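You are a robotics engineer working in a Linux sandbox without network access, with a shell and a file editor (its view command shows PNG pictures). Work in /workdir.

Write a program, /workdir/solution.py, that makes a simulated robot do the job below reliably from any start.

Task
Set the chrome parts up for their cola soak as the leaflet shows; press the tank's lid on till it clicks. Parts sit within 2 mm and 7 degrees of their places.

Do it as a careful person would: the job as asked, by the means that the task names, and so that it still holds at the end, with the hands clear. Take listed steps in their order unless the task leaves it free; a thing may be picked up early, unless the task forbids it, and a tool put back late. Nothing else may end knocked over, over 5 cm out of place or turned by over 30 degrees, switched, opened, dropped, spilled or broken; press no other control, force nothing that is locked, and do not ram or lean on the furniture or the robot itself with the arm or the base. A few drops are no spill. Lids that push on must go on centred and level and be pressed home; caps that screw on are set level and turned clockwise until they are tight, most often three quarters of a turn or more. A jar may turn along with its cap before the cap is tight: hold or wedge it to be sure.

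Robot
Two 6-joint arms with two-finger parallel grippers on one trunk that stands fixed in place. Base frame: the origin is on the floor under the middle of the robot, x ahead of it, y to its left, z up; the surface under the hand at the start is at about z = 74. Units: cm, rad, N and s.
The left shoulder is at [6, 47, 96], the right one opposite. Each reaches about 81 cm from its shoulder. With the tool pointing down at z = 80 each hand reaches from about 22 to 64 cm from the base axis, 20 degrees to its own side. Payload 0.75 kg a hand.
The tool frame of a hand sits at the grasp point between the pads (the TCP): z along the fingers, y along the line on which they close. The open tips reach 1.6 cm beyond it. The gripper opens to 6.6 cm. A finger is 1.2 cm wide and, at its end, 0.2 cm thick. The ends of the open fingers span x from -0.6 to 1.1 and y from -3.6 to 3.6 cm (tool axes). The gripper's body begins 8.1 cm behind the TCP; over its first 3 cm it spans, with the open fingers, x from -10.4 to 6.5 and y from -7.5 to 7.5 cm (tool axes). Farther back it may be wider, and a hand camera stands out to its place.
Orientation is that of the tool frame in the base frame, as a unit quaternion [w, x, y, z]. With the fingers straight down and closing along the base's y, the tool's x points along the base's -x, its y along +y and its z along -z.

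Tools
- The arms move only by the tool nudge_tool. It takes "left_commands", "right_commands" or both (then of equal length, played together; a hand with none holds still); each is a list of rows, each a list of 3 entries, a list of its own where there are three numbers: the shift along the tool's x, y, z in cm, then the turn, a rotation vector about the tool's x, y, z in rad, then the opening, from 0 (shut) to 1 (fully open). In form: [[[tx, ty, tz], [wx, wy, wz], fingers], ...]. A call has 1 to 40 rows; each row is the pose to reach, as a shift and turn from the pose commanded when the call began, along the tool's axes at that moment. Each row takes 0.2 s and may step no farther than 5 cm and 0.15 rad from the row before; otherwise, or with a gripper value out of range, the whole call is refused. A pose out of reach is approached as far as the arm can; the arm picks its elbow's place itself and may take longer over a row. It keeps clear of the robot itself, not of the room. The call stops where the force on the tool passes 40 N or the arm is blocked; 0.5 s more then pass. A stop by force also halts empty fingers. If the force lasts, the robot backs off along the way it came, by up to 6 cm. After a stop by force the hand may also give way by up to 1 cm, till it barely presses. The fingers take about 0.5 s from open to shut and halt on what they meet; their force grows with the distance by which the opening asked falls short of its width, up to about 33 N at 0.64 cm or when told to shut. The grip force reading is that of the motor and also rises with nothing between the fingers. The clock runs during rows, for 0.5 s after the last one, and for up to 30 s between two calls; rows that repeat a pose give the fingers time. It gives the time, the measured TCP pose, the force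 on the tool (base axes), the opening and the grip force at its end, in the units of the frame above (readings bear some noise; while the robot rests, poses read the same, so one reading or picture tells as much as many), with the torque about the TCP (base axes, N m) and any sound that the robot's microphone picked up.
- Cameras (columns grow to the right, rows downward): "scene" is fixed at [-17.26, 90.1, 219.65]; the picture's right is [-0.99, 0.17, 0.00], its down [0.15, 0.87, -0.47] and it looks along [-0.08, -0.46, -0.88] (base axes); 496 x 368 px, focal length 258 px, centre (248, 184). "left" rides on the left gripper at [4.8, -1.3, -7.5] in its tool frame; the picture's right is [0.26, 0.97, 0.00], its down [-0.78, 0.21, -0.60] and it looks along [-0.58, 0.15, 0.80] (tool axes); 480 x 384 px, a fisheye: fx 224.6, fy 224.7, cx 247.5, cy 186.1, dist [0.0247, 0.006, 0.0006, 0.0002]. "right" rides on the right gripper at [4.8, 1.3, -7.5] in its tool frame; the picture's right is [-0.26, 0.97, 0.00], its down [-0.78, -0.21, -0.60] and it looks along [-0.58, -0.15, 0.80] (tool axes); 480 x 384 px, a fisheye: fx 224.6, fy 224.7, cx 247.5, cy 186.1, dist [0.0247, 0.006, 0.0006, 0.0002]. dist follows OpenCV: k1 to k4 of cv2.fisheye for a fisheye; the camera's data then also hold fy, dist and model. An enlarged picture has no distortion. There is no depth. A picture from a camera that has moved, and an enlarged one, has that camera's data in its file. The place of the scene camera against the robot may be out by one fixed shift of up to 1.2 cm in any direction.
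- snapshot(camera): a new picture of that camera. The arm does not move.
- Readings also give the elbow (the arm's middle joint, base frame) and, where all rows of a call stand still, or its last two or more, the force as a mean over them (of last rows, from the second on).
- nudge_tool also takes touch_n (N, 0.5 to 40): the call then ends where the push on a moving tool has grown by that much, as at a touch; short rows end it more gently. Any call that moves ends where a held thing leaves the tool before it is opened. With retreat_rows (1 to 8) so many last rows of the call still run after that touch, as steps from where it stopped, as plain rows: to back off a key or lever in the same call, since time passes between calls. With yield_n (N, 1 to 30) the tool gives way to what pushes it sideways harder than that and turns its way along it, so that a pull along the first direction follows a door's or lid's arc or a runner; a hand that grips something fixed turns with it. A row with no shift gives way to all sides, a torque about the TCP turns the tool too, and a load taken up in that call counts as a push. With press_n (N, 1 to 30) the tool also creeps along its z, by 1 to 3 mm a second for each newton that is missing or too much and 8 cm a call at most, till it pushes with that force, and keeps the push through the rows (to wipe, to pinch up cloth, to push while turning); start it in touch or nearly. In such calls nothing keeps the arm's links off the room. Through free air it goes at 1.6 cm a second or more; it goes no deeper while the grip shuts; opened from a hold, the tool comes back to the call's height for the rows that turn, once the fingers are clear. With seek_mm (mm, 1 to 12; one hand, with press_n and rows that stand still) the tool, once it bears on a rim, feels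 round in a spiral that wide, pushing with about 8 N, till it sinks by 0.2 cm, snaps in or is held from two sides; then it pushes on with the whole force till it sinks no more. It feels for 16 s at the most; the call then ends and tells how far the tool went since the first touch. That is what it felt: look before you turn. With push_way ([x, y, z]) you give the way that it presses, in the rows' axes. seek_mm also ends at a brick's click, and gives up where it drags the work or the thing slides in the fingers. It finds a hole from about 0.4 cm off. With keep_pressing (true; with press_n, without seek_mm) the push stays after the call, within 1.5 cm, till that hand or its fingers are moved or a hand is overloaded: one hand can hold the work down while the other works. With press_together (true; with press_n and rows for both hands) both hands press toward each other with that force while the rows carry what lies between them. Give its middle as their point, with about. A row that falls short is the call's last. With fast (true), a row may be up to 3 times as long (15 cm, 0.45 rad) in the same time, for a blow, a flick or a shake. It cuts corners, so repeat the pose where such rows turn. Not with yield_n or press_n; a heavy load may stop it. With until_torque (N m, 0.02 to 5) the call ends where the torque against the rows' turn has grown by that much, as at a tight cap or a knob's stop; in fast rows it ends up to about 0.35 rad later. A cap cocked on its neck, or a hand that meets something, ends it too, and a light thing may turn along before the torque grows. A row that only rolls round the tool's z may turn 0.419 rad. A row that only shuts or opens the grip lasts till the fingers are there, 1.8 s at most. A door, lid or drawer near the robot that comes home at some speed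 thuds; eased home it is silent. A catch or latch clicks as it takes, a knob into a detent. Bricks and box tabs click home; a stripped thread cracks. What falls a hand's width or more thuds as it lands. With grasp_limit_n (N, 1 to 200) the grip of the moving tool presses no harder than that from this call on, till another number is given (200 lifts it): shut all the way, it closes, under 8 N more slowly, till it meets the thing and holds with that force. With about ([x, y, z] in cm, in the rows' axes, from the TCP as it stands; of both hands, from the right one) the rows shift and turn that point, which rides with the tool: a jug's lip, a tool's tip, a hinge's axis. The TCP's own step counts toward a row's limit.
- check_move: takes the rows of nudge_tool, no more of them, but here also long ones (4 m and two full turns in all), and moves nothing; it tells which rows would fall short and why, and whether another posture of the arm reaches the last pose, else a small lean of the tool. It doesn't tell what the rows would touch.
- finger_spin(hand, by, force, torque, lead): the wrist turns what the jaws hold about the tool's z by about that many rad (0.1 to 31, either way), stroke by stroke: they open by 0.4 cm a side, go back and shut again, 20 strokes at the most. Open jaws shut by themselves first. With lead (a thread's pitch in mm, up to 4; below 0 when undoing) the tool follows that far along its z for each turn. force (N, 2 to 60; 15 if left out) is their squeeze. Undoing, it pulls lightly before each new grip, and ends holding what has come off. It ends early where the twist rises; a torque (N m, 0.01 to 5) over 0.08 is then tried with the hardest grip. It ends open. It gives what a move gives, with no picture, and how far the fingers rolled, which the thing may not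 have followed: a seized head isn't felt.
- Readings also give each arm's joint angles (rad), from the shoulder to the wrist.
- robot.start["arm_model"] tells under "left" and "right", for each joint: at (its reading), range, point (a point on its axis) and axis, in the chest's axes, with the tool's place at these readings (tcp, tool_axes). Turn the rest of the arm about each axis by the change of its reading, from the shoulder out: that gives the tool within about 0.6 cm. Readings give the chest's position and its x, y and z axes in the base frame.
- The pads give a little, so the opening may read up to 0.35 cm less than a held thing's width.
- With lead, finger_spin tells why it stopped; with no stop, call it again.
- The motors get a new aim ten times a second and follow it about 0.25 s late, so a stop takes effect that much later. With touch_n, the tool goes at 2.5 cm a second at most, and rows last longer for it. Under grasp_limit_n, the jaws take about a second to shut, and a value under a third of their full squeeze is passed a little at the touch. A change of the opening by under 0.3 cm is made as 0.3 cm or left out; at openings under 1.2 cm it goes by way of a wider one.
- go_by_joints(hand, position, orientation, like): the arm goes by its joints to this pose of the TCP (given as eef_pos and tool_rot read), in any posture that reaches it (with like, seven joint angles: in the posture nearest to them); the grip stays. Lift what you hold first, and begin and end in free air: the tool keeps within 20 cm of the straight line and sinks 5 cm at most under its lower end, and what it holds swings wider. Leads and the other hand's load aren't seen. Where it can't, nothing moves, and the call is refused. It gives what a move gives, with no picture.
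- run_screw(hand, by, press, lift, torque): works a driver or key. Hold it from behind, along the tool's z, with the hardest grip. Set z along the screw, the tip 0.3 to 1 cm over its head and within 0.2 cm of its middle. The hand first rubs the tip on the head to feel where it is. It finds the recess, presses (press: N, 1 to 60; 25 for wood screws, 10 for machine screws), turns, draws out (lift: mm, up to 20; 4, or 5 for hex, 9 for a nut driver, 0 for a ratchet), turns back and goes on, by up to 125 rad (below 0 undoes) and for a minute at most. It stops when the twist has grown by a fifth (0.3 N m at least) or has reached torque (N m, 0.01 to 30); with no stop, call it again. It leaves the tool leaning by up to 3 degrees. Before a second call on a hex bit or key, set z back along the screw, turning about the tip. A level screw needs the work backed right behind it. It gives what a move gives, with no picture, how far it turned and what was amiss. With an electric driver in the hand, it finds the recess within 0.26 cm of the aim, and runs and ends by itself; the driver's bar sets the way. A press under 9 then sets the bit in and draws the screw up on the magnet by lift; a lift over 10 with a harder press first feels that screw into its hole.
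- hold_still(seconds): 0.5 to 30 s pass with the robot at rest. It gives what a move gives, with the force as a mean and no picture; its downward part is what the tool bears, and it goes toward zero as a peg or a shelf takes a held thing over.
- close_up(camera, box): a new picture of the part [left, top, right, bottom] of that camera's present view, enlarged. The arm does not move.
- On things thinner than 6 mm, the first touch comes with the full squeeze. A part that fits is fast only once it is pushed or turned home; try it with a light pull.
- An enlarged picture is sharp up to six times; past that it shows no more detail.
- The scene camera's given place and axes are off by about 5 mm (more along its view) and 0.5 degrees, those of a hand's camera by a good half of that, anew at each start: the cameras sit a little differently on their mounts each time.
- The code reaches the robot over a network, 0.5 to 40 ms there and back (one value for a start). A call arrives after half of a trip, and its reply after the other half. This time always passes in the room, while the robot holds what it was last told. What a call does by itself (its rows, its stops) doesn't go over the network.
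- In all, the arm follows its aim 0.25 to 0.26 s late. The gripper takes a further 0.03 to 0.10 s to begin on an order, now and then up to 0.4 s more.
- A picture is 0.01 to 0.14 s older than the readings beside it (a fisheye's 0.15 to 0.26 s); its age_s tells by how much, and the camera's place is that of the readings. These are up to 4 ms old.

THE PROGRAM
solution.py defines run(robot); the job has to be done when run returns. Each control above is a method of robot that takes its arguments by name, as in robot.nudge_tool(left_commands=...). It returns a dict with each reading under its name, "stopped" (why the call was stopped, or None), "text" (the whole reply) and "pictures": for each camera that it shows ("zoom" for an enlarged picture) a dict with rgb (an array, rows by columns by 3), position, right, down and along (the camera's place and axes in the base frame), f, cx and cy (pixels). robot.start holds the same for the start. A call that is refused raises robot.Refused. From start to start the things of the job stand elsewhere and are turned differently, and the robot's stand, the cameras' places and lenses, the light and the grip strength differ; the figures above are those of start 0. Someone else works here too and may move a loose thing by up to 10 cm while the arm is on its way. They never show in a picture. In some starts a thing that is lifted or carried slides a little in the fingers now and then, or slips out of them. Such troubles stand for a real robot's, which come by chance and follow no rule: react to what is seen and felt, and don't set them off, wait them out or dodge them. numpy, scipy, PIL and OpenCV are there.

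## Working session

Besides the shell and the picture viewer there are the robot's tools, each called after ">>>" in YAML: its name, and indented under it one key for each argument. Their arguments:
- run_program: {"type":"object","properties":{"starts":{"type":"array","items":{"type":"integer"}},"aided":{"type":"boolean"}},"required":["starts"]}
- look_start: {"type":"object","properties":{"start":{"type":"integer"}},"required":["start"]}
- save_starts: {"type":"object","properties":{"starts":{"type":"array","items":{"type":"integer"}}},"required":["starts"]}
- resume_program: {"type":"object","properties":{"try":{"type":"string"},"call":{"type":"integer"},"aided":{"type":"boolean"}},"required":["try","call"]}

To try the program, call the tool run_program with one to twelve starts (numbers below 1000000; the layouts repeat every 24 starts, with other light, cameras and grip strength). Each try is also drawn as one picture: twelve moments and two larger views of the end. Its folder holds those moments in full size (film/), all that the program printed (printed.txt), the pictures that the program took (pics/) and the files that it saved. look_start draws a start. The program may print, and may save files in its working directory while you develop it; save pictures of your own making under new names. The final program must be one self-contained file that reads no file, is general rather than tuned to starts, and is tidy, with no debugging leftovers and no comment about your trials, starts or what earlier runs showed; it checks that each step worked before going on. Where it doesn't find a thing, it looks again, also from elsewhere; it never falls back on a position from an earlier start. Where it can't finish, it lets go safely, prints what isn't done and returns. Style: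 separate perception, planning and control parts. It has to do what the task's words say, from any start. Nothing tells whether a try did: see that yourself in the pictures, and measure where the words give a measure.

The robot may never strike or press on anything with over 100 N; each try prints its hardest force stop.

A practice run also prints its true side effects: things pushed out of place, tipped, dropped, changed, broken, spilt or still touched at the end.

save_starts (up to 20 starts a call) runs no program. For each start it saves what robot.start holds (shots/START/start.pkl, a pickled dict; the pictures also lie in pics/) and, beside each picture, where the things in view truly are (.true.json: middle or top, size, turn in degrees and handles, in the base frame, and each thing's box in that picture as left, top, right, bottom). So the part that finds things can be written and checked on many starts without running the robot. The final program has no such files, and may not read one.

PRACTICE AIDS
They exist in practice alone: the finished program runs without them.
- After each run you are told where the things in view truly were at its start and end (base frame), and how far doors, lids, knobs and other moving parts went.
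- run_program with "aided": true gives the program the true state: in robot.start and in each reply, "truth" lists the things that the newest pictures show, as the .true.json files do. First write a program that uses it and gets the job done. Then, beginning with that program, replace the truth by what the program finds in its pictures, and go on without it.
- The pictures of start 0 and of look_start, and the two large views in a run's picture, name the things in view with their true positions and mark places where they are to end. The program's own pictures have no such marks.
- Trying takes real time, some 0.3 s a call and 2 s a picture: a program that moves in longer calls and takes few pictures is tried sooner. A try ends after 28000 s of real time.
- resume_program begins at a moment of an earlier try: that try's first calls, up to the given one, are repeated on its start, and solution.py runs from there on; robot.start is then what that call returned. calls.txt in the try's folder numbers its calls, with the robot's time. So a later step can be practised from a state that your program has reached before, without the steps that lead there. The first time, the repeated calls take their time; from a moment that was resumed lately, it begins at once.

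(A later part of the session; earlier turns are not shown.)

```bash
cd /workdir && sed -n 1,60p src/20_shapes.py | tail -32; cat build.py; cat t_c.py t_d.py t_e.py | head -60; ls runs/036_start44/ck4*.pkl runs/036_start45/ck1*.pkl
```

```text
def block(half_x, half_y, radius, low, high, at=(0, 0)):
    return np.vstack([outline(half_x, half_y, radius, z, at) for z in (low, high)])


def turned(*profile, at=(0, 0)):
    return np.vstack([circle(radius, z, at) for radius, z in profile])


def mirrored(points, *axes):
    points = np.array(points, float)
    for axis in axes:
        points = np.vstack([points, points * np.where(np.arange(3) == axis, -1, 1)])
    return points


class Shape:
    """Convex solids and lines drawn on them, as points along all edges that a picture may show.

    Each line is a closed loop of points with the normal of the face that it lies on, or None."""

    def __init__(self, solids, lines=(), spacing=0.3, contrast=0.15):
        self.contrast = contrast
        self.planes, edges, faces, rng = [], [], [np.zeros((0, 6))], np.random.default_rng(0)
        for corners in solids:
            hull = ConvexHull(corners)
            normals = hull.equations[:, :3]
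            self.planes.append(np.unique(hull.equations.round(5), axis=0))
            a, b, c = corners[hull.simplices.T]
            areas = np.linalg.norm(np.cross(b - a, c - a), axis=1)
            facets = rng.choice(len(areas), 150, p=areas / areas.sum())
            mixes = rng.dirichlet((2, 2, 2), (150, 1))
            faces.append(np.c_[(mixes @ corners[hull.simplices[facets]])[:, 0], normals[facets]])
import glob,sys,zlib,base64
parts=sorted(glob.glob('/workdir/src/*.py'))
lib=''.join(open(p).read() for p in parts)
open('/workdir/lib.py','w').write(lib)
ck=[f for f in sys.argv[1:] if f.endswith('.pkl')]; dev=[f for f in sys.argv[1:] if f.endswith('.py')]
tail='\nCK=%r\n'%(base64.b64encode(zlib.compress(open(ck[0],'rb').read())) if ck else None) if dev else ''
open('/workdir/solution.py','w').write(lib+''.join('\n\n'+open(f).read() for f in dev)+tail)
_os=Job.open_seats
def open_seats(self): return [s for s in _os(self) if s.kind is not funnel_kind]
Job.open_seats=open_seats
def run(robot):
    robot=Rec(robot)
    try:
        job=restore(robot); job.load_checked=False
        for _ in range(4):
            if job.open_seats()[0].kind is lid_kind and job.load_checked: break
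            job.next_step()
    finally: finish(robot)
def close_lid(self,arm,lid,seat):
    tank,goal=self.room.one(tank_kind),self.bring_over(arm,lid,seat)
    for k in range(16):
        corner=np.array([(1,-1,0),(-1,1,0),(1,1,0),(-1,-1,0)][k%4]); T0=tank.T.copy()
        self.hang_on(arm,lid,tank,goal,corner,seat.depth); self.regard(arm,lid,tank)
        log('LIDTRY',corner[:2],'%.2f'%_ho(lid,tank.T@goal),fmt(difference(lid.T,tank.T@goal)),'tank moved',fmt(difference(tank.T,T0)))
    raise SystemExit
Hands.close_lid=close_lid
def run(robot):
    robot=Rec(robot)
    try: restore(robot).run()
    except SystemExit: pass
    finally: finish(robot)
runs/036_start44/ck412.pkl
runs/036_start44/ck423.pkl
runs/036_start44/ck436.pkl
runs/036_start44/ck443.pkl
runs/036_start45/ck1112.pkl
runs/036_start45/ck1244.pkl
runs/036_start45/ck1376.pkl
runs/036_start45/ck1508.pkl
runs/036_start45/ck1640.pkl
runs/036_start45/ck168.pkl
runs/036_start45/ck180.pkl
runs/036_start45/ck187.pkl
```

```bash
cd /workdir && wc -l src/*.py && cat src/00* src/10* src/20* 2>/dev/null
```

```text
   107 src/10_geometry.py
   164 src/20_shapes.py
   152 src/25_kinds.py
   129 src/30_view.py
   135 src/35_fit.py
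   172 src/40_find.py
    92 src/45_detect.py
   143 src/50_kin.py
    65 src/55_calibrate.py
    70 src/60_room.py
   248 src/65_plan.py
   198 src/70_arm.py
   151 src/75_eyes.py
   242 src/80_hands.py
   224 src/90_job.py
  2292 total
"""Sets chrome parts up for a cola soak: rack into the tank, rims, grille and bumper onto the
rack, lid pressed on, funnel into the lid.

Lengths are in cm and angles in rad. Poses are 4 x 4 matrices in the world frame, which is tied to
the grid printed on the project board and lies close to the robot's base frame.
"""
import itertools

import cv2
import numpy as np
from scipy import ndimage
from scipy.optimize import linprog
from scipy.spatial import ConvexHull
from scipy.spatial.transform import Rotation

# ======================================================================================
# Geometry
# ======================================================================================

UP = np.array([0.0, 0.0, 1.0])
DEG = np.pi / 180


def rot_x(a):
    c, s = np.cos(a), np.sin(a)
    return np.array([[1, 0, 0], [0, c, -s], [0, s, c]])


def rot_y(a):
    c, s = np.cos(a), np.sin(a)
    return np.array([[c, 0, s], [0, 1, 0], [-s, 0, c]])


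def rot_z(a):
    c, s = np.cos(a), np.sin(a)
    return np.array([[c, -s, 0], [s, c, 0], [0, 0, 1]])


def rot_exp(vector):
    return cv2.Rodrigues(np.asarray(vector, float))[0]


def rot_log(matrix):
    return Rotation.from_matrix(matrix).as_rotvec()


def pose(position=(0, 0, 0), rotation=None):
    T = np.eye(4)
    T[:3, 3] = position
    if rotation is not None:
        T[:3, :3] = rotation
    return T


def inv(T):
    return pose(-T[:3, :3].T @ T[:3, 3], T[:3, :3].T)


def apply(T, points):
    return np.asarray(points, float) @ T[:3, :3].T + T[:3, 3]


def shifted(T, shift):
    """One pose, or many, shifted in world axes."""
    return T + pose(shift) - np.eye(4)


def raised(T, height):
    return shifted(T, height * UP)


def moved(T, step):
    """T shifted by step[:3] and turned about its own origin by step[3:], both in world axes."""
    return pose(T[:3, 3] + step[:3], rot_exp(step[3:]) @ T[:3, :3])


def difference(A, B):
    """The step for which moved(B, step) is A."""
    return np.r_[A[:3, 3] - B[:3, 3], rot_log(A[:3, :3] @ B[:3, :3].T)]


def levelled(T, z):
    return pose((T[0, 3], T[1, 3], z), rot_z(yaw_of(T)))


def unit(v):
    return v / (np.linalg.norm(v, axis=-1, keepdims=True) + 1e-12)


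def wrap(a, period=2 * np.pi):
    return (a + period / 2) % period - period / 2


def yaw_of(T):
    return np.arctan2(T[1, 0], T[0, 0])


def tilt_of(T):
    return np.arccos(np.clip(T[2, 2], -1, 1))


class Trouble(Exception):
    """A step did not work out; the text says what was seen or felt. lost is a thing that is not where it was."""

    def __init__(self, text, lost=None):
        super().__init__(text)
        self.lost = lost


# ======================================================================================
# The shapes of the things. Each frame has its origin under the middle and x along the length.
# ======================================================================================

BOARD_Z = 74.6
TABLE_Z = 74.0
BOARD_WIDTH = 72.0
GRID_PITCH = 2.0
FULL_OPENING = 6.6


def outline(half_x, half_y, radius, z, at=(0, 0)):
    """The corners of a level rectangle with rounded corners."""
    steps = 0 if radius == 0 else 3 if radius < 0.55 else 5 if radius < 1.2 else 8
    corners = []
    for k, (sx, sy) in enumerate(((1, 1), (-1, 1), (-1, -1), (1, -1))):
        for a in (k + np.linspace(0, 1, steps + 1)) * np.pi / 2:
            corners.append([at[0] + sx * (half_x - radius) + radius * np.cos(a),
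                            at[1] + sy * (half_y - radius) + radius * np.sin(a), z])
    return np.array(corners)


def circle(radius, z, at=(0, 0)):
    return outline(radius, radius, radius, z, at)


def block(half_x, half_y, radius, low, high, at=(0, 0)):
    return np.vstack([outline(half_x, half_y, radius, z, at) for z in (low, high)])


def turned(*profile, at=(0, 0)):
    return np.vstack([circle(radius, z, at) for radius, z in profile])


def mirrored(points, *axes):
    points = np.array(points, float)
    for axis in axes:
        points = np.vstack([points, points * np.where(np.arange(3) == axis, -1, 1)])
    return points


class Shape:
    """Convex solids and lines drawn on them, as points along all edges that a picture may show.

    Each line is a closed loop of points with the normal of the face that it lies on, or None."""

    def __init__(self, solids, lines=(), spacing=0.3, contrast=0.15):
        self.contrast = contrast
        self.planes, edges, faces, rng = [], [], [np.zeros((0, 6))], np.random.default_rng(0)
        for corners in solids:
            hull = ConvexHull(corners)
            normals = hull.equations[:, :3]
            self.planes.append(np.unique(hull.equations.round(5), axis=0))
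            a, b, c = corners[hull.simplices.T]
            areas = np.linalg.norm(np.cross(b - a, c - a), axis=1)
            facets = rng.choice(len(areas), 150, p=areas / areas.sum())
            mixes = rng.dirichlet((2, 2, 2), (150, 1))
            faces.append(np.c_[(mixes @ corners[hull.simplices[facets]])[:, 0], normals[facets]])
            for a, neighbours in enumerate(hull.neighbors):
                for k, b in enumerate(neighbours):
                    if a < b and normals[a] @ normals[b] < 0.9999:
                        ends = corners[np.delete(hull.simplices[a], k)]
                        edges.append((*ends, normals[a], normals[b], normals[a] @ normals[b] < 0.8))
        for loop, normal in lines:
            sides = (UP, -UP) if normal is None else (normal, normal)
            edges += [(a, b, *sides, True) for a, b in zip(loop, np.roll(loop, -1, 0))][:1 if len(loop) == 2 else None]
        rows = []
        for a, b, first, second, sharp in edges:
            length = np.linalg.norm(b - a)
            count = max(1, round(length / spacing))
            rows += [np.r_[a + (b - a) * (k + 0.5) / count, unit(b - a), first, second, sharp, length / count]
                     for k in range(count) if length > 1e-3]
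        rows = np.array(rows)
        self.points, self.tangents, self.first, self.second = np.split(rows[:, :12], 4, 1)
        self.sharp, self.lengths = rows[:, 12] > 0, rows[:, 13]
        self.face_points, self.face_normals = np.split(np.vstack(faces), 2, 1)
        self.corners = np.vstack(list(solids) + [loop for loop, _ in lines])
        self.probes = np.vstack([self.points] + [corners.mean(0) for corners in solids])
        self.middle = (self.corners.max(0) + self.corners.min(0)) / 2
        self.radius = np.linalg.norm(self.corners - self.middle, axis=1).max()

    def hides(self, points, eye, margin=-0.03):
        """Which points lie behind the solids as seen from the eye, all in the shape's frame."""
        hidden = np.zeros(len(points), bool)
        for planes in self.planes:
            start = points @ planes[:, :3].T + planes[:, 3] - margin
            slope = (eye - points) @ planes[:, :3].T
            t = -start / np.where(abs(slope) < 1e-9, 1e-9, slope)
            hidden |= np.where(slope < -1e-9, t, 0).max(1) < np.where(slope < -1e-9, 1, t).min(1).clip(None, 1)
        return hidden

    def distance(self, points):
        """A lower bound of each point's distance from the solids; below zero inside them."""
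        return np.min([(points @ planes[:, :3].T + planes[:, 3]).max(1) for planes in self.planes], 0)

    def visible(self, eye):
        """Indices of the points on creases and silhouettes that the eye sees."""
        first, second = (((eye - self.points) * normal).sum(1) > 0 for normal in (self.first, self.second))
        index = np.nonzero((first != second) | (first & self.sharp))[0]
        return index[~self.hides(self.points[index], eye)]


PLATE_TOP, SLOT_TOP, PEG_TOP = 0.4, 1.03, 1.8
SLOT_DEPTH, SPOUT = SLOT_TOP - PLATE_TOP, 1.8
TANK_FLOOR, TANK_TOP, LID_SEAT, NECK_TOP = 0.5, 6.2, 5.4, 2.8
PEGS = [(-4.7, 0), (4.7, 0)]
GRILLE_SLOT, BUMPER_SLOT = (0, 3.6), (0, -3.6)

RACK = Shape([block(7.5, 5.5, 0.75, 0, PLATE_TOP),
              mirrored([(1.2, 0.5, PLATE_TOP), (1.2, 0.5, 4.1), (1.05, 0.5, 4.45), (0.7, 0.5, 4.6)], 0, 1),
              block(4.14, 0.95, 0, PLATE_TOP, SLOT_TOP, GRILLE_SLOT),
              block(5.94, 1.04, 0, PLATE_TOP, SLOT_TOP, BUMPER_SLOT)]
             + [turned((0.3, PLATE_TOP), (0.3, 1.6), (0.19, PEG_TOP), at=peg) for peg in PEGS],
             [(outline(3.88, 0.68, 0, SLOT_TOP, GRILLE_SLOT), UP), (outline(5.68, 0.78, 0, SLOT_TOP, BUMPER_SLOT), UP)]
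             + [(outline(0.2, 0.7, 0, PLATE_TOP, (x, y)), UP) for x in (-6.6, -2.4, 2.4, 6.6) for y in (-1.7, 1.7)])
RIM = Shape([turned((1.8, 0), (1.8, 1.8))], [(circle(radius, 1.8), UP) for radius in (1.615, 0.33)])
GRILLE_BLOCK = Shape([block(3.77, 0.58, 0, 0, 2.94)])
GRILLE = Shape([np.vstack([block(3.69, 0.475, 0, 0, 3), block(3.81, 0.475, 0, 0.12, 2.88),
                           block(3.69, 0.595, 0, 0.12, 2.88)])])
BUMPER = Shape([mirrored([(5.57, 0.69, 0), (5.57, 0.69, 1.34), (5.57, 0.41, 1.93)], 0, 1)]
               + [np.vstack([outline(0.4 - inset, 0.69 - inset, 0.26 - inset, z, (x, 0))
                             for inset, z in ((0, 1.2), (0, 2.37), (0.08, 2.6), (0.22, 2.7))]) for x in (-2.69, 2.69)])
LID = Shape([block(8.55, 6.55, 0.45, 0, 1.12), turned((1.5, 1.12), (1.5, 2.78))],
            [(outline(7.42, 5.42, 0, 1.12), UP), (circle(0.78, 2.78), UP)], spacing=0.4)
LID_FRAME = Shape([block(8.55, 0.56, 0, 0, 1.12, (0, y)) for y in (-5.99, 5.99)] + [turned((1.5, 1.12), (1.5, 2.78))]
                  + [block(0.56, 6.55, 0, 0, 1.12, (x, 0)) for x in (-7.99, 7.99)])
FUNNEL = Shape([turned((0.97, 2.1), (2.7, 4.0), (2.7, 5.1)), turned((0.97, 1.7), (0.97, 2.1)),
                turned((0.49, 0), (0.65, 1.7))], [(circle(2.54, 5.1), UP)])
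STAND = Shape([turned((2.4, 0), (2.4, 2.0))], [(circle(0.75, 2.0), UP)])
TANK = Shape([], [(outline(8.18, 6.18, 0.8, 6.18), None), (outline(7.86, 5.86, 0.55, 6.18), None)],
             spacing=0.4, contrast=0.06)
TANK_WALLS = Shape([block(8.2, 0.16, 0, 0, TANK_TOP, (0, y)) for y in (-6.03, 6.03)]
                   + [block(0.16, 6.2, 0, 0, TANK_TOP, (x, 0)) for x in (-8.03, 8.03)])

# The hand, in the tool frame. A finger's frame is shifted outward by half of the opening.
FINGERTIP = np.array([(-0.2, 0, 1.6), (0.8, 0, 1.6), (-0.2, 0.03, 1.6), (0.8, 0.03, 1.6),
                      (-1.87, 0.48, -3), (2.14, 0.48, -3), (-1.87, 1.61, -3), (1.88, 1.61, -3)])
OPEN_TIPS = Shape([(FINGERTIP + [0, 3.35, 0]) * [1, side, 1] for side in (1, -1)], contrast=0.3)
FINGER = Shape([np.vstack([FINGERTIP, [(x, 1.9, -3) for x in (-1.87, 1.88)], [(0.3, 0.15, 1.6)]]),
                np.vstack([block(2.0, 0.7, 0, -3, -3, (0.1, 1.2)), block(2.9, 1.0, 0, -8, -4.8, (0.05, 1.7))])],
               spacing=0.5)
WRIST = Shape([block(2.3, 7.5, 0, -10, -7.5), block(4.2, 2.4, 0, -13.5, -9, (-6.4, 0)),
               block(2.2, 2.7, 0, -10, -7.1, (4.5, 0)), block(3.6, 3.6, 0, -23, -10)], spacing=1.5)


def hand_parts(tool, gap):
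    """The hand's shapes with their poses; the second finger is the mirror image of the first."""
    return [(FINGER, tool @ pose((0, side * gap / 2, 0), np.diag([1, side, 1]))) for side in (1, -1)] + [(WRIST, tool)]


def resting(shape, rotation):
    """The pose in which a shape, turned so, stands on z = 0 with its middle over the origin."""
    return pose(-np.r_[(rotation @ shape.middle)[:2], (shape.corners @ rotation[2]).min()], rotation)


def gap_between(first, A, second, B):
    """About how far two shapes at the poses A and B are apart; below zero where they overlap."""
    apart = np.linalg.norm(apply(A, first.middle) - apply(B, second.middle)) - first.radius - second.radius
    if apart > 3:
        return apart
    return min(second.distance(apply(inv(B) @ A, first.probes)).min(),
               first.distance(apply(inv(A) @ B, second.probes)).min())
```

```bash
cd /workdir && cat src/25* src/30* src/35*
```

```text
# ======================================================================================
# The kinds of things: how they look, how they may lie and where they may be gripped
# ======================================================================================

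PINCH = np.array([0.3, 0, 1.2])  # the spot between the fingertips, in the tool frame
X, Y = np.eye(3)[:2]
TILTS = (-45, -36, -28, -20, -13, -6, 0, 6, 13, 20, 28, 36, 45)
ALL_ROUND = TILTS + tuple(range(55, 310, 14))


class Grip:
    """The tool's pose in a thing's frame, the thing's width there, and the opening with which the fingers come."""

    def __init__(self, T, width, cost=0.0):
        self.T, self.width, self.cost = T, width, cost
        self.gap = min(FULL_OPENING, width + 1.6)
        self.tipping = np.eye(4)

    def leaning(self, angle):
        """A form of this grip for cramped places: barely open and leaning, so that the thing tips as the fingers shut."""
        pinch = apply(self.T, PINCH)
        tipping = pose(pinch, rot_x(angle * DEG)) @ pose(-pinch)
        grip = Grip(tipping @ self.T, self.width, 3)
        grip.gap, grip.tipping = self.width + 0.8, tipping
        return grip

    def clears(self, body):
        return all(gap_between(shape, T, body, np.eye(4)) > (0.8 if shape is WRIST else 0.02)
                   for shape, T in hand_parts(self.T, self.gap))


def pinches(point, closing, approach, width, tilts=TILTS, cost=0.0, ways=(1, -1)):
    """The grips at a point with the hand either way round, and tilted about the line on which it closes."""
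    frames = [np.stack([way * np.cross(closing, approach), way * closing, approach], 1) @ rot_y(tilt * DEG)
              for way in ways for tilt in tilts]
    return [Grip(pose(point - R @ PINCH, R), width, cost) for R in frames]


class Kind:
    """A kind of thing. It looks the same after a turn by period about its z; rests are the ways it may lie.

    shape is what a close picture shows, coarse what a far one does, and body the room that it takes.
    It is put into its place by one of the seating grips; the rough ones only serve to move it or set it upright."""

    def __init__(self, name, shape, colour, period, seating=(), rests=(), body=None, rough=()):
        self.name, self.shape, self.colour, self.period = name, shape, colour, period
        self.body = body or shape
        self.coarse = shape if colour == 'glass' else self.body
        self.seating = [grip for grip in seating if grip.clears(self.body)]
        self.grips = self.seating + [grip for grip in rough if grip.clears(self.body)]
        self.rests = [np.eye(3)] + list(rests)
        self.turns = np.array([pose(rotation=rot_z(a)) for a in np.arange(0, 6.28, period or 15 * DEG)])

    def rest_at(self, T):
        return min(self.rests + [UPSIDE_DOWN] * (not self.period), key=lambda rest: abs(rest[2, 2] - T[2, 2]))


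ON_SIDE, UPSIDE_DOWN = rot_x(90 * DEG), rot_x(180 * DEG)

tank_kind = Kind('tank', TANK, 'glass', np.pi, body=TANK_WALLS,
                 rough=[grip for x in (-5, 0, 5) for grip in pinches((x, -6.02, 4.8), Y, -UP, 0.33, cost=abs(x) / 20)]
                 + [grip for x in (-8.02, 8.02) for y in (-3, 0) for grip in pinches((x, y, 4.8), X, -UP, 0.33, cost=0.4)])
rack_kind = Kind('rack', RACK, 'yellow', 2 * np.pi,
                 pinches((0, 0, 3.3), Y, -UP, 1.0) + pinches((0, 0, 3.3), X, -UP, 2.4, cost=2))
lid_kind = Kind('lid', LID, 'blue', np.pi,
                [grip for a in np.arange(0, 180, 15) for grip in pinches((0, 0, 1.95), rot_z(a * DEG) @ Y, -UP, 3.0)])
stand_kind = Kind('funnel stand', STAND, 'wood', 0)
funnel_kind = Kind('funnel', FUNNEL, 'red', 0, pinches((0, 0, 4.45), Y, -UP, 5.4, ALL_ROUND),
                   [rot_y(63 * DEG), UPSIDE_DOWN])
rim_kind = Kind('rim', RIM, 'grey', 0, pinches((0, 0, 1.05), Y, -UP, 3.6, ALL_ROUND), [rot_y(90 * DEG)])
grille_kind = Kind('grille', GRILLE, 'grey', np.pi, pinches((0, 0, 2.3), Y, -UP, 1.2), [ON_SIDE], GRILLE_BLOCK,
                   rough=[grip for x in (-2.8, 2.8) for grip in pinches((x, 0.1, 1.5), UP, -Y, 3.0)]
                   + [grip.leaning(angle) for grip in pinches((0, 0, 2.3), Y, -UP, 1.2, (-13, 0, 13)) for angle in (7, 13)])
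bumper_kind = Kind('bumper', BUMPER, 'grey', np.pi, rests=[ON_SIDE],
                   seating=pinches((0, 0, 2.42), X, -UP, 6.2, range(-15, 16, 5), ways=[1]),
                   rough=[grip for x in (-2.7, 2.7) for grip in pinches((x, 0, 1.95), Y, -UP, 1.4)]
                   + [grip for x in (-4.6, 4.6) for grip in pinches((x, 0.05, 0.95), UP, -Y, 1.9)])
SLOTTED = (grille_kind, bumper_kind)


class Seat:
    """A part's place on its host, and how deep it sinks in there.

    entries are the part's poses as it goes in, relative to its place."""

    def __init__(self, name, kind, host_kind, position, depth, entries=None):
        self.name, self.kind, self.host_kind, self.local, self.depth = name, kind, host_kind, pose(position), depth
        self.entries = kind.turns if entries is None else entries
        self.host_in_tank = raised(np.eye(4), {rack_kind: TANK_FLOOR, lid_kind: LID_SEAT}.get(host_kind, 0))

    def poses(self, host):
        return host @ self.local @ self.entries


# The grille goes in leaning about its inner edge, which keeps the fingers off the tank's wall.
# The bumper goes in one way round, so that the hand's camera is over the tank and not behind its wall.
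GRILLE_LEAN = pose((0, -0.6, 0), rot_x(5 * DEG)) @ pose((0, 0.6, 0))
SEATS = [Seat('the rack into the tank', rack_kind, tank_kind, (0, 0, TANK_FLOOR), 0.1),
         Seat('a rim onto the left peg', rim_kind, rack_kind, (*PEGS[0], PLATE_TOP), PEG_TOP - PLATE_TOP),
         Seat('a rim onto the right peg', rim_kind, rack_kind, (*PEGS[1], PLATE_TOP), PEG_TOP - PLATE_TOP),
         Seat('the grille into the short slot', grille_kind, rack_kind, (*GRILLE_SLOT, PLATE_TOP), SLOT_DEPTH,
              GRILLE_LEAN @ grille_kind.turns),
         Seat('the bumper into the long slot', bumper_kind, rack_kind, (*BUMPER_SLOT, PLATE_TOP), SLOT_DEPTH,
              bumper_kind.turns[:1]),
         Seat('the lid onto the tank', lid_kind, tank_kind, (0, 0, LID_SEAT), TANK_TOP - LID_SEAT),
         Seat("the funnel into the lid's neck", funnel_kind, lid_kind, (0, 0, NECK_TOP - SPOUT), SPOUT)]
STAND_SEAT = Seat('the funnel into its stand', funnel_kind, stand_kind, (0, 0, 2.0 - SPOUT), SPOUT)


class Thing:
    """A thing in the room. It stands by itself, or rides with its carrier: another thing or a hand."""

    def __init__(self, kind, T):
        self.kind, self.carrier, self.local = kind, None, T
        self.seat = self.width = self.gripped = None
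        self.detours = self.seatings = 0

    @property
    def T(self):
        return self.local if self.carrier is None else self.carrier.T @ self.local

    @T.setter
    def T(self, T):
        self.local = T if self.carrier is None else inv(self.carrier.T) @ T

    def ride(self, carrier):
        T = self.T
        self.carrier = carrier
        self.T = T

    @property
    def loose(self):
        return self.seat not in SEATS

    def rides(self, carrier):
        return self.carrier is carrier or (isinstance(self.carrier, Thing) and self.carrier.rides(carrier))

    @property
    def middle(self):
        return apply(self.T, self.kind.body.middle)

    def nearest_seat(self):
        """Of the seats for its kind on its carrier the nearest, and the pose there that is most like its own."""
        options = [(seat, seat.local @ turn) for seat in SEATS if seat.kind is self.kind for turn in self.kind.turns]
        return min(options, key=lambda option: np.linalg.norm(difference(option[1], self.local)))

    def height_over(self, T):
        """How far the thing's highest corner is over where it would be at T."""
        corners = self.kind.body.corners
        return (apply(self.T, corners) - apply(T, corners))[:, 2].max()


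# ======================================================================================
# Perception: pictures and the board's grid
# ======================================================================================

class View:
    """One picture with its camera model. T is the camera's pose (x right, y down, z ahead)."""

    def __init__(self, picture, T):
        self.rgb = picture['rgb']
        self.T = T
        self.f = np.array([picture['f'], picture.get('fy', picture['f'])], float)
        self.centre = np.array([picture['cx'], picture['cy']], float) - 0.5
        self.dist = np.array(picture['dist']) if picture.get('model') == 'fisheye' else None
        self.camera, self.blockers = None, []
        self.heed = np.ones(self.rgb.shape[:2], np.float32)
        self.features = None

    def _stretch(self, angle):
        k, a = self.dist, angle * angle
        return 1 + a * (k[0] + a * (k[1] + a * (k[2] + a * k[3])))

    def pixels(self, d):
        """Pixels of points given in the camera's frame."""
        if self.dist is None:
            return self.centre + self.f * d[..., :2] / np.maximum(d[..., 2:], 1e-3)
        radius = np.hypot(d[..., 0], d[..., 1]) + 1e-12
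        angle = np.arctan2(radius, d[..., 2])
        return self.centre + self.f * d[..., :2] * (angle * self._stretch(angle) / radius)[..., None]

    def project(self, points):
        return self.pixels(apply(inv(self.T), points))

    def rays(self, uv):
        """Unit rays through pixels, in the camera's frame."""
        m = (np.asarray(uv, float) - self.centre) / self.f
        if self.dist is None:
            return unit(np.concatenate([m, np.ones_like(m[..., :1])], -1))
        radius = np.linalg.norm(m, axis=-1) + 1e-12
        angle = radius
        for _ in range(6):
            angle = radius / self._stretch(angle)
        return np.concatenate([m * (np.sin(angle) / radius)[..., None], np.cos(angle)[..., None]], -1)

    def on_plane(self, uv, z):
        d = self.rays(uv) @ self.T[:3, :3].T
        return self.T[:3, 3] + d * ((z - self.T[2, 3]) / np.minimum(d[..., 2], -1e-3))[..., None]


def grid_strokes(view):
    """Points on thin bright lines over green: their rays, the planes through the lines, their strength."""
    image = view.rgb.astype(np.float32)
    soft = cv2.GaussianBlur(image, (0, 0), 2)
    green = (soft[..., 1] > 1.25 * soft[..., 0] + 3) & (soft[..., 1] > 1.05 * soft[..., 2]) & (soft[..., 1] > 18)
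    green = cv2.erode(green.astype(np.uint8), np.ones((7, 7), np.uint8)) > 0
    light = cv2.GaussianBlur(np.log(image.sum(2) + 20), (0, 0), 1)
    green &= light - cv2.erode(light, np.ones((11, 11), np.uint8)) < 0.5  # sharp edges have a halo like a line
    gy, gx = np.gradient(light)
    (gxy, gxx), gyy = np.gradient(gx), np.gradient(gy, axis=0)
    a, b = (cv2.GaussianBlur(g, (0, 0), 1.3) for g in ((gxx - gyy) / 2, gxy))
    angle = 0.5 * np.arctan2(-b, -a)
    nx, ny = np.cos(angle), np.sin(angle)
    bend = gxx * nx * nx + 2 * gxy * nx * ny + gyy * ny * ny
    t = -(gx * nx + gy * ny) / np.minimum(bend, -1e-6)
    keep = green & (bend < -0.006) & (np.hypot(a, b) > 0.0025) & (abs(t * nx) < 0.55) & (abs(t * ny) < 0.55)
    row, col = np.nonzero(keep)
    uv = np.stack([col + (t * nx)[keep], row + (t * ny)[keep]], 1)
    rays = view.rays(uv)
    planes = unit(np.cross(rays, view.rays(uv + np.stack([-ny[keep], nx[keep]], 1))))
    steep = rays @ view.T[2, :3] < -0.4
    return rays[steep], planes[steep], -bend[keep][steep]


def fit_grid(view, origin, rough):
    """The camera's pose as the board's grid shows it, with its information matrix, or None.

    origin is a crossing of two heavy lines. With rough, view.T may be several degrees and cm out."""
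    rays, planes, strength = grid_strokes(view)
    if len(rays) < 150:
        return None
    R, p = view.T[:3, :3], view.T[:3, 3] - [origin[0], origin[1], BOARD_Z]
    for scale in (0.15, 0.1, 0.08, 0.06, 0.05, 0.05) if rough else (0.05,):
        normals = planes @ R.T
        along = (abs(normals[:, 1]) < abs(normals[:, 0])).astype(int)
        error = normals[np.arange(len(along)), along]
        if rough:
            J, w = np.cross(normals, np.eye(3)[along]), 1 / (1 + (error / scale) ** 2) ** 2
            R = rot_exp(-np.linalg.solve(J.T @ (J * w[:, None]) + 0.5 * np.eye(3), J.T @ (w * error))) @ R
    keep = abs(error) < 0.15
    if keep.sum() < 100:
        return None
    rays, axis, strength = rays[keep], 1 - along[keep], strength[keep]
    index = np.arange(len(rays))

    d = rays @ R.T
    slope, w = -d[index, axis] / d[:, 2], d[:, 2] ** 4
    heights = p[2] + np.arange(-1, 1.01, 0.025) * (2.5 if rough else 0.7)
    waves = np.stack([np.exp(2j * np.pi * (np.outer(heights, slope[axis == k]) + p[k]) / GRID_PITCH) @ w[axis == k]
                      for k in (0, 1)], 1)
    best = abs(waves).sum(1).argmax()
    p = np.r_[p[:2] - np.angle(waves[best]) * GRID_PITCH / (2 * np.pi), heights[best]]

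    for scale in np.geomspace(4, 0.5, 24):
        d = rays @ R.T
        reach = -p[2] / np.minimum(d[:, 2], -0.1)
        spot = (p + d * reach[:, None])[index, axis]
        G = np.eye(3)[axis]
        G[:, 2] = d[index, axis] * reach / p[2]
        per_cm = view.f[0] / reach / np.linalg.norm(G, axis=1)
        J = np.hstack([G, np.cross(d * reach[:, None], G)]) * per_cm[:, None]
        error = wrap(spot, GRID_PITCH) * per_cm
        w = np.minimum(1, per_cm / 8) ** 2 / (1 + (error / scale) ** 2) ** 2
        info = J.T @ (J * w[:, None])
        step = -np.linalg.solve(info + np.diag([10, 10, 10, 2e4, 2e4, 2e4]), J.T @ (w * error))
        p, R = p + step[:3], rot_exp(step[3:]) @ R
    good = abs(error) < 1
    if (abs(error) < 0.4).mean() < 0.65 or min((good & (axis == k)).sum() for k in (0, 1)) < 50:
        return None

    for k in (0, 1) if rough else ():
        clear = good & (axis == k) & (per_cm > 5)
        line = np.round(spot[clear] / GRID_PITCH).astype(int) % 5
        weight = (strength / np.minimum(per_cm, 12))[clear]
        heavy = np.array([np.median(weight[line == n]) if (line == n).sum() > 10 else 0 for n in range(5)])
        if heavy.min() == 0 or heavy.max() < 1.2 * np.sort(heavy)[-2]:
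            return None
        p[k] -= GRID_PITCH * ((heavy.argmax() + 2) % 5 - 2)
    return pose(p + [origin[0], origin[1], BOARD_Z], R), info


# ======================================================================================
# Perception: fitting a shape to the edges in pictures
# ======================================================================================

def edge_features(view):
    """Brightness and two colour differences on a log scale, slightly blurred."""
    if view.features is None:
        r, g, b = np.moveaxis(np.log(view.rgb.astype(np.float32) + 14), 2, 0)
        view.features = cv2.GaussianBlur(np.dstack([(r + g + b) * 0.3, r - g, (b - g) * 0.7]), (0, 0), 0.8)
    return view.features


def sample(image, uv):
    uv = uv.astype(np.float32)
    flat = uv.reshape(len(uv), -1, 2)
    values = cv2.remap(image, flat[..., 0], flat[..., 1], cv2.INTER_LINEAR, borderMode=cv2.BORDER_REPLICATE)
    return values.reshape(uv.shape[:-1] + image.shape[2:])


def in_sight(view, points, blockers=()):
    """Which world points are in the picture and behind neither the fingers nor the blockers."""
    local = apply(inv(view.T), points)
    uv = view.pixels(local)
    seen = ((uv > 3) & (uv < np.array(view.rgb.shape[1::-1]) - 4)).all(1) & (unit(local)[:, 2] > 0.5)
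    for shape, T, margin in view.blockers + list(blockers):
        back = inv(T)
        seen[seen] = ~shape.hides(apply(back, points[seen]), apply(back, view.T[:3, 3]), margin)
    return seen


class Edges:
    """The picture edges that lie near a shape's visible edge points, as distances in cm across them."""

    PEAKS = 5

    def __init__(self, shape, T, views, spread, blockers):
        parts = [self._gather(shape, T, view, spread, blockers) for view in views]
        parts = [part for part in parts if part is not None]
        if not parts:
            raise Trouble('out of sight')
        self.J, self.offsets, self.strengths, self.lengths, self.grain, self.index = map(np.concatenate, zip(*parts))
        self.weights = self.lengths / 1.5

    def _gather(self, shape, T, view, spread, blockers):
        index = shape.visible(apply(inv(T), view.T[:3, 3]))
        index = index[in_sight(view, apply(T, shape.points[index]), blockers)]
        if len(index) < 5:
            return None
        points, tangents = apply(T, shape.points[index]), shape.tangents[index] @ T[:3, :3].T
        across = np.cross(tangents, unit(points - view.T[:3, 3]))
        shortening = np.linalg.norm(across, axis=1)
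        across = unit(across)
        J = np.hstack([across, np.cross(points - T[:3, 3], across)])
        uv = view.project(points)
        along = unit(view.project(points + 0.01 * tangents) - uv)
        normal = along[:, ::-1] * [1, -1]
        scale = ((view.project(points + 0.01 * across) - uv) * normal).sum(1) / 0.01
        normal, scale = normal * np.sign(scale)[:, None], abs(scale) + 1e-3
        reach = 2.8 * np.sqrt(((J @ spread) ** 2).sum(1)) * scale + 0.1 * scale + 2.5
        steps = np.arange(-np.ceil(min(reach.max(), 70)) - 2, np.ceil(min(reach.max(), 70)) + 2.1, 0.5)
        sideways = np.array([-1, 0, 1])[:, None] * np.clip(0.1 * scale, 1.2, 4)[:, None, None]
        spots = uv[:, None, None] + steps[:, None, None] * normal[:, None, None] + (sideways * along[:, None])[:, None]
        strips = sample(edge_features(view), spots)
        profile = strips.mean(2)
        rise = np.linalg.norm(profile[:, 4:] - profile[:, :-4], axis=2)
        slant = np.linalg.norm(strips[:, 2:-2, 2] - strips[:, 2:-2, 0], axis=2)
        before, here, after = rise[:, :-2], rise[:, 1:-1], rise[:, 2:]
        where = steps[3:-3] + 0.25 * (before - after) / np.minimum(before - 2 * here + after, -1e-6)
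        clean = np.maximum(here - 0.4 * slant[:, 1:-1], 0) * sample(view.heed, spots[:, 3:-3, 1])
        peak = (here > before) & (here >= after) & (abs(steps[3:-3]) < reach[:, None])
        strength = peak * clean ** 2 / (clean ** 2 + shape.contrast ** 2)
        best = np.argsort(-strength * np.exp(-(steps[3:-3] / reach[:, None]) ** 2), 1)[:, :self.PEAKS]
        return (J, np.take_along_axis(where, best, 1) / scale[:, None], np.take_along_axis(strength, best, 1),
                shape.lengths[index] * shortening, np.hypot(0.025, 0.45 / scale), index)

    def support(self, steps, blur):
        """For each step of the pose: how well each picture edge lies on its edge point."""
        miss = self.offsets - (steps @ self.J.T)[..., None]
        return self.strengths * np.exp(-0.5 * miss ** 2 / (self.grain ** 2 + blur ** 2)[:, None])

    def score(self, steps, blur):
        return self.support(steps, blur).max(-1) @ self.weights

    def climb(self, z, spread, pull, blurs):
        """Improves a step, spread @ z, against a unit normal prior on z about pull."""
        A = self.J @ spread
        for blur in blurs:
            share = self.support(spread @ z, blur)
            share /= share.sum(1, keepdims=True) + 0.25
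            weight = self.weights / (self.grain ** 2 + blur ** 2)
            info = A.T @ (A * (weight * share.sum(1))[:, None]) + np.eye(len(z))
            z = np.linalg.solve(info, A.T @ (weight * (share * self.offsets).sum(1)) + pull)
        return z, info


def spread_of(R, shifts, turns, about=(0, 0, 0)):
    """A pose's uncertainty as columns of steps: along and about the axes R, turning about an offset point."""
    S = np.kron(np.eye(2), R) * np.r_[np.broadcast_to(shifts, 3), np.broadcast_to(turns, 3) * DEG]
    S[:3] -= np.cross(S[3:].T, about).T
    return S


class Fit:
    """A fitted pose, the share of its visible edges that the pictures confirm, and its uncertainty."""

    def __init__(self, T, quality, seen, spread):
        self.T, self.quality, self.seen, self.spread = T, quality, seen, spread


def fit_shape(shape, guess, views, spread, blockers=(), starts=4):
    """The pose near the guess at which the shape's edges lie best on those of the pictures."""
    rng = np.random.default_rng(0)
    edges = Edges(shape, guess, views, spread, blockers)
    size = np.sqrt(((edges.J @ spread) ** 2).sum(1).mean())
    tries = np.vstack([np.zeros(6), rng.normal(size=(400, 6)) * rng.uniform(0.5, 1.4, (400, 1))])
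    scores = np.concatenate([edges.score(part @ spread.T, 0.25 * size) for part in np.array_split(tries, 8)])
    blurs = size * np.array([0.3, 0.25, 0.2, 0.15, 0.12, 0.09, 0.06, 0.04])
    climbed = [edges.climb(z, spread, np.zeros(6), blurs)[0] for z in tries[np.r_[0, np.argsort(-scores)[:4 * starts]]]]
    climbed.sort(key=lambda z: 0.25 * z @ z - edges.score(spread @ z, 0.02))
    distinct = []
    for z in climbed:
        if len(distinct) < starts and all(abs(edges.J @ spread @ (z - other)).max() > 0.08 for other in distinct):
            distinct.append(z)
    results = []
    for z in distinct:
        for blurs in ((0.08, 0.06, 0.05, 0.04, 0.03), (0.03, 0.02, 0.01, 0, 0)):
            edges = Edges(shape, moved(guess, spread @ z), views, spread * 0.02 / size, blockers)
            change, info = edges.climb(np.zeros(6), spread, -z, blurs)
            z = z + change
        quality = edges.score(spread @ change, 0.02) / edges.weights.sum()
        fit = Fit(moved(guess, spread @ z), quality, edges.lengths.sum(), spread @ np.linalg.cholesky(np.linalg.inv(info)))
        results.append((quality - 0.25 * z @ z / max(edges.weights.sum(), 8), fit))
    return max(results, key=lambda result: result[0])[1]
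```

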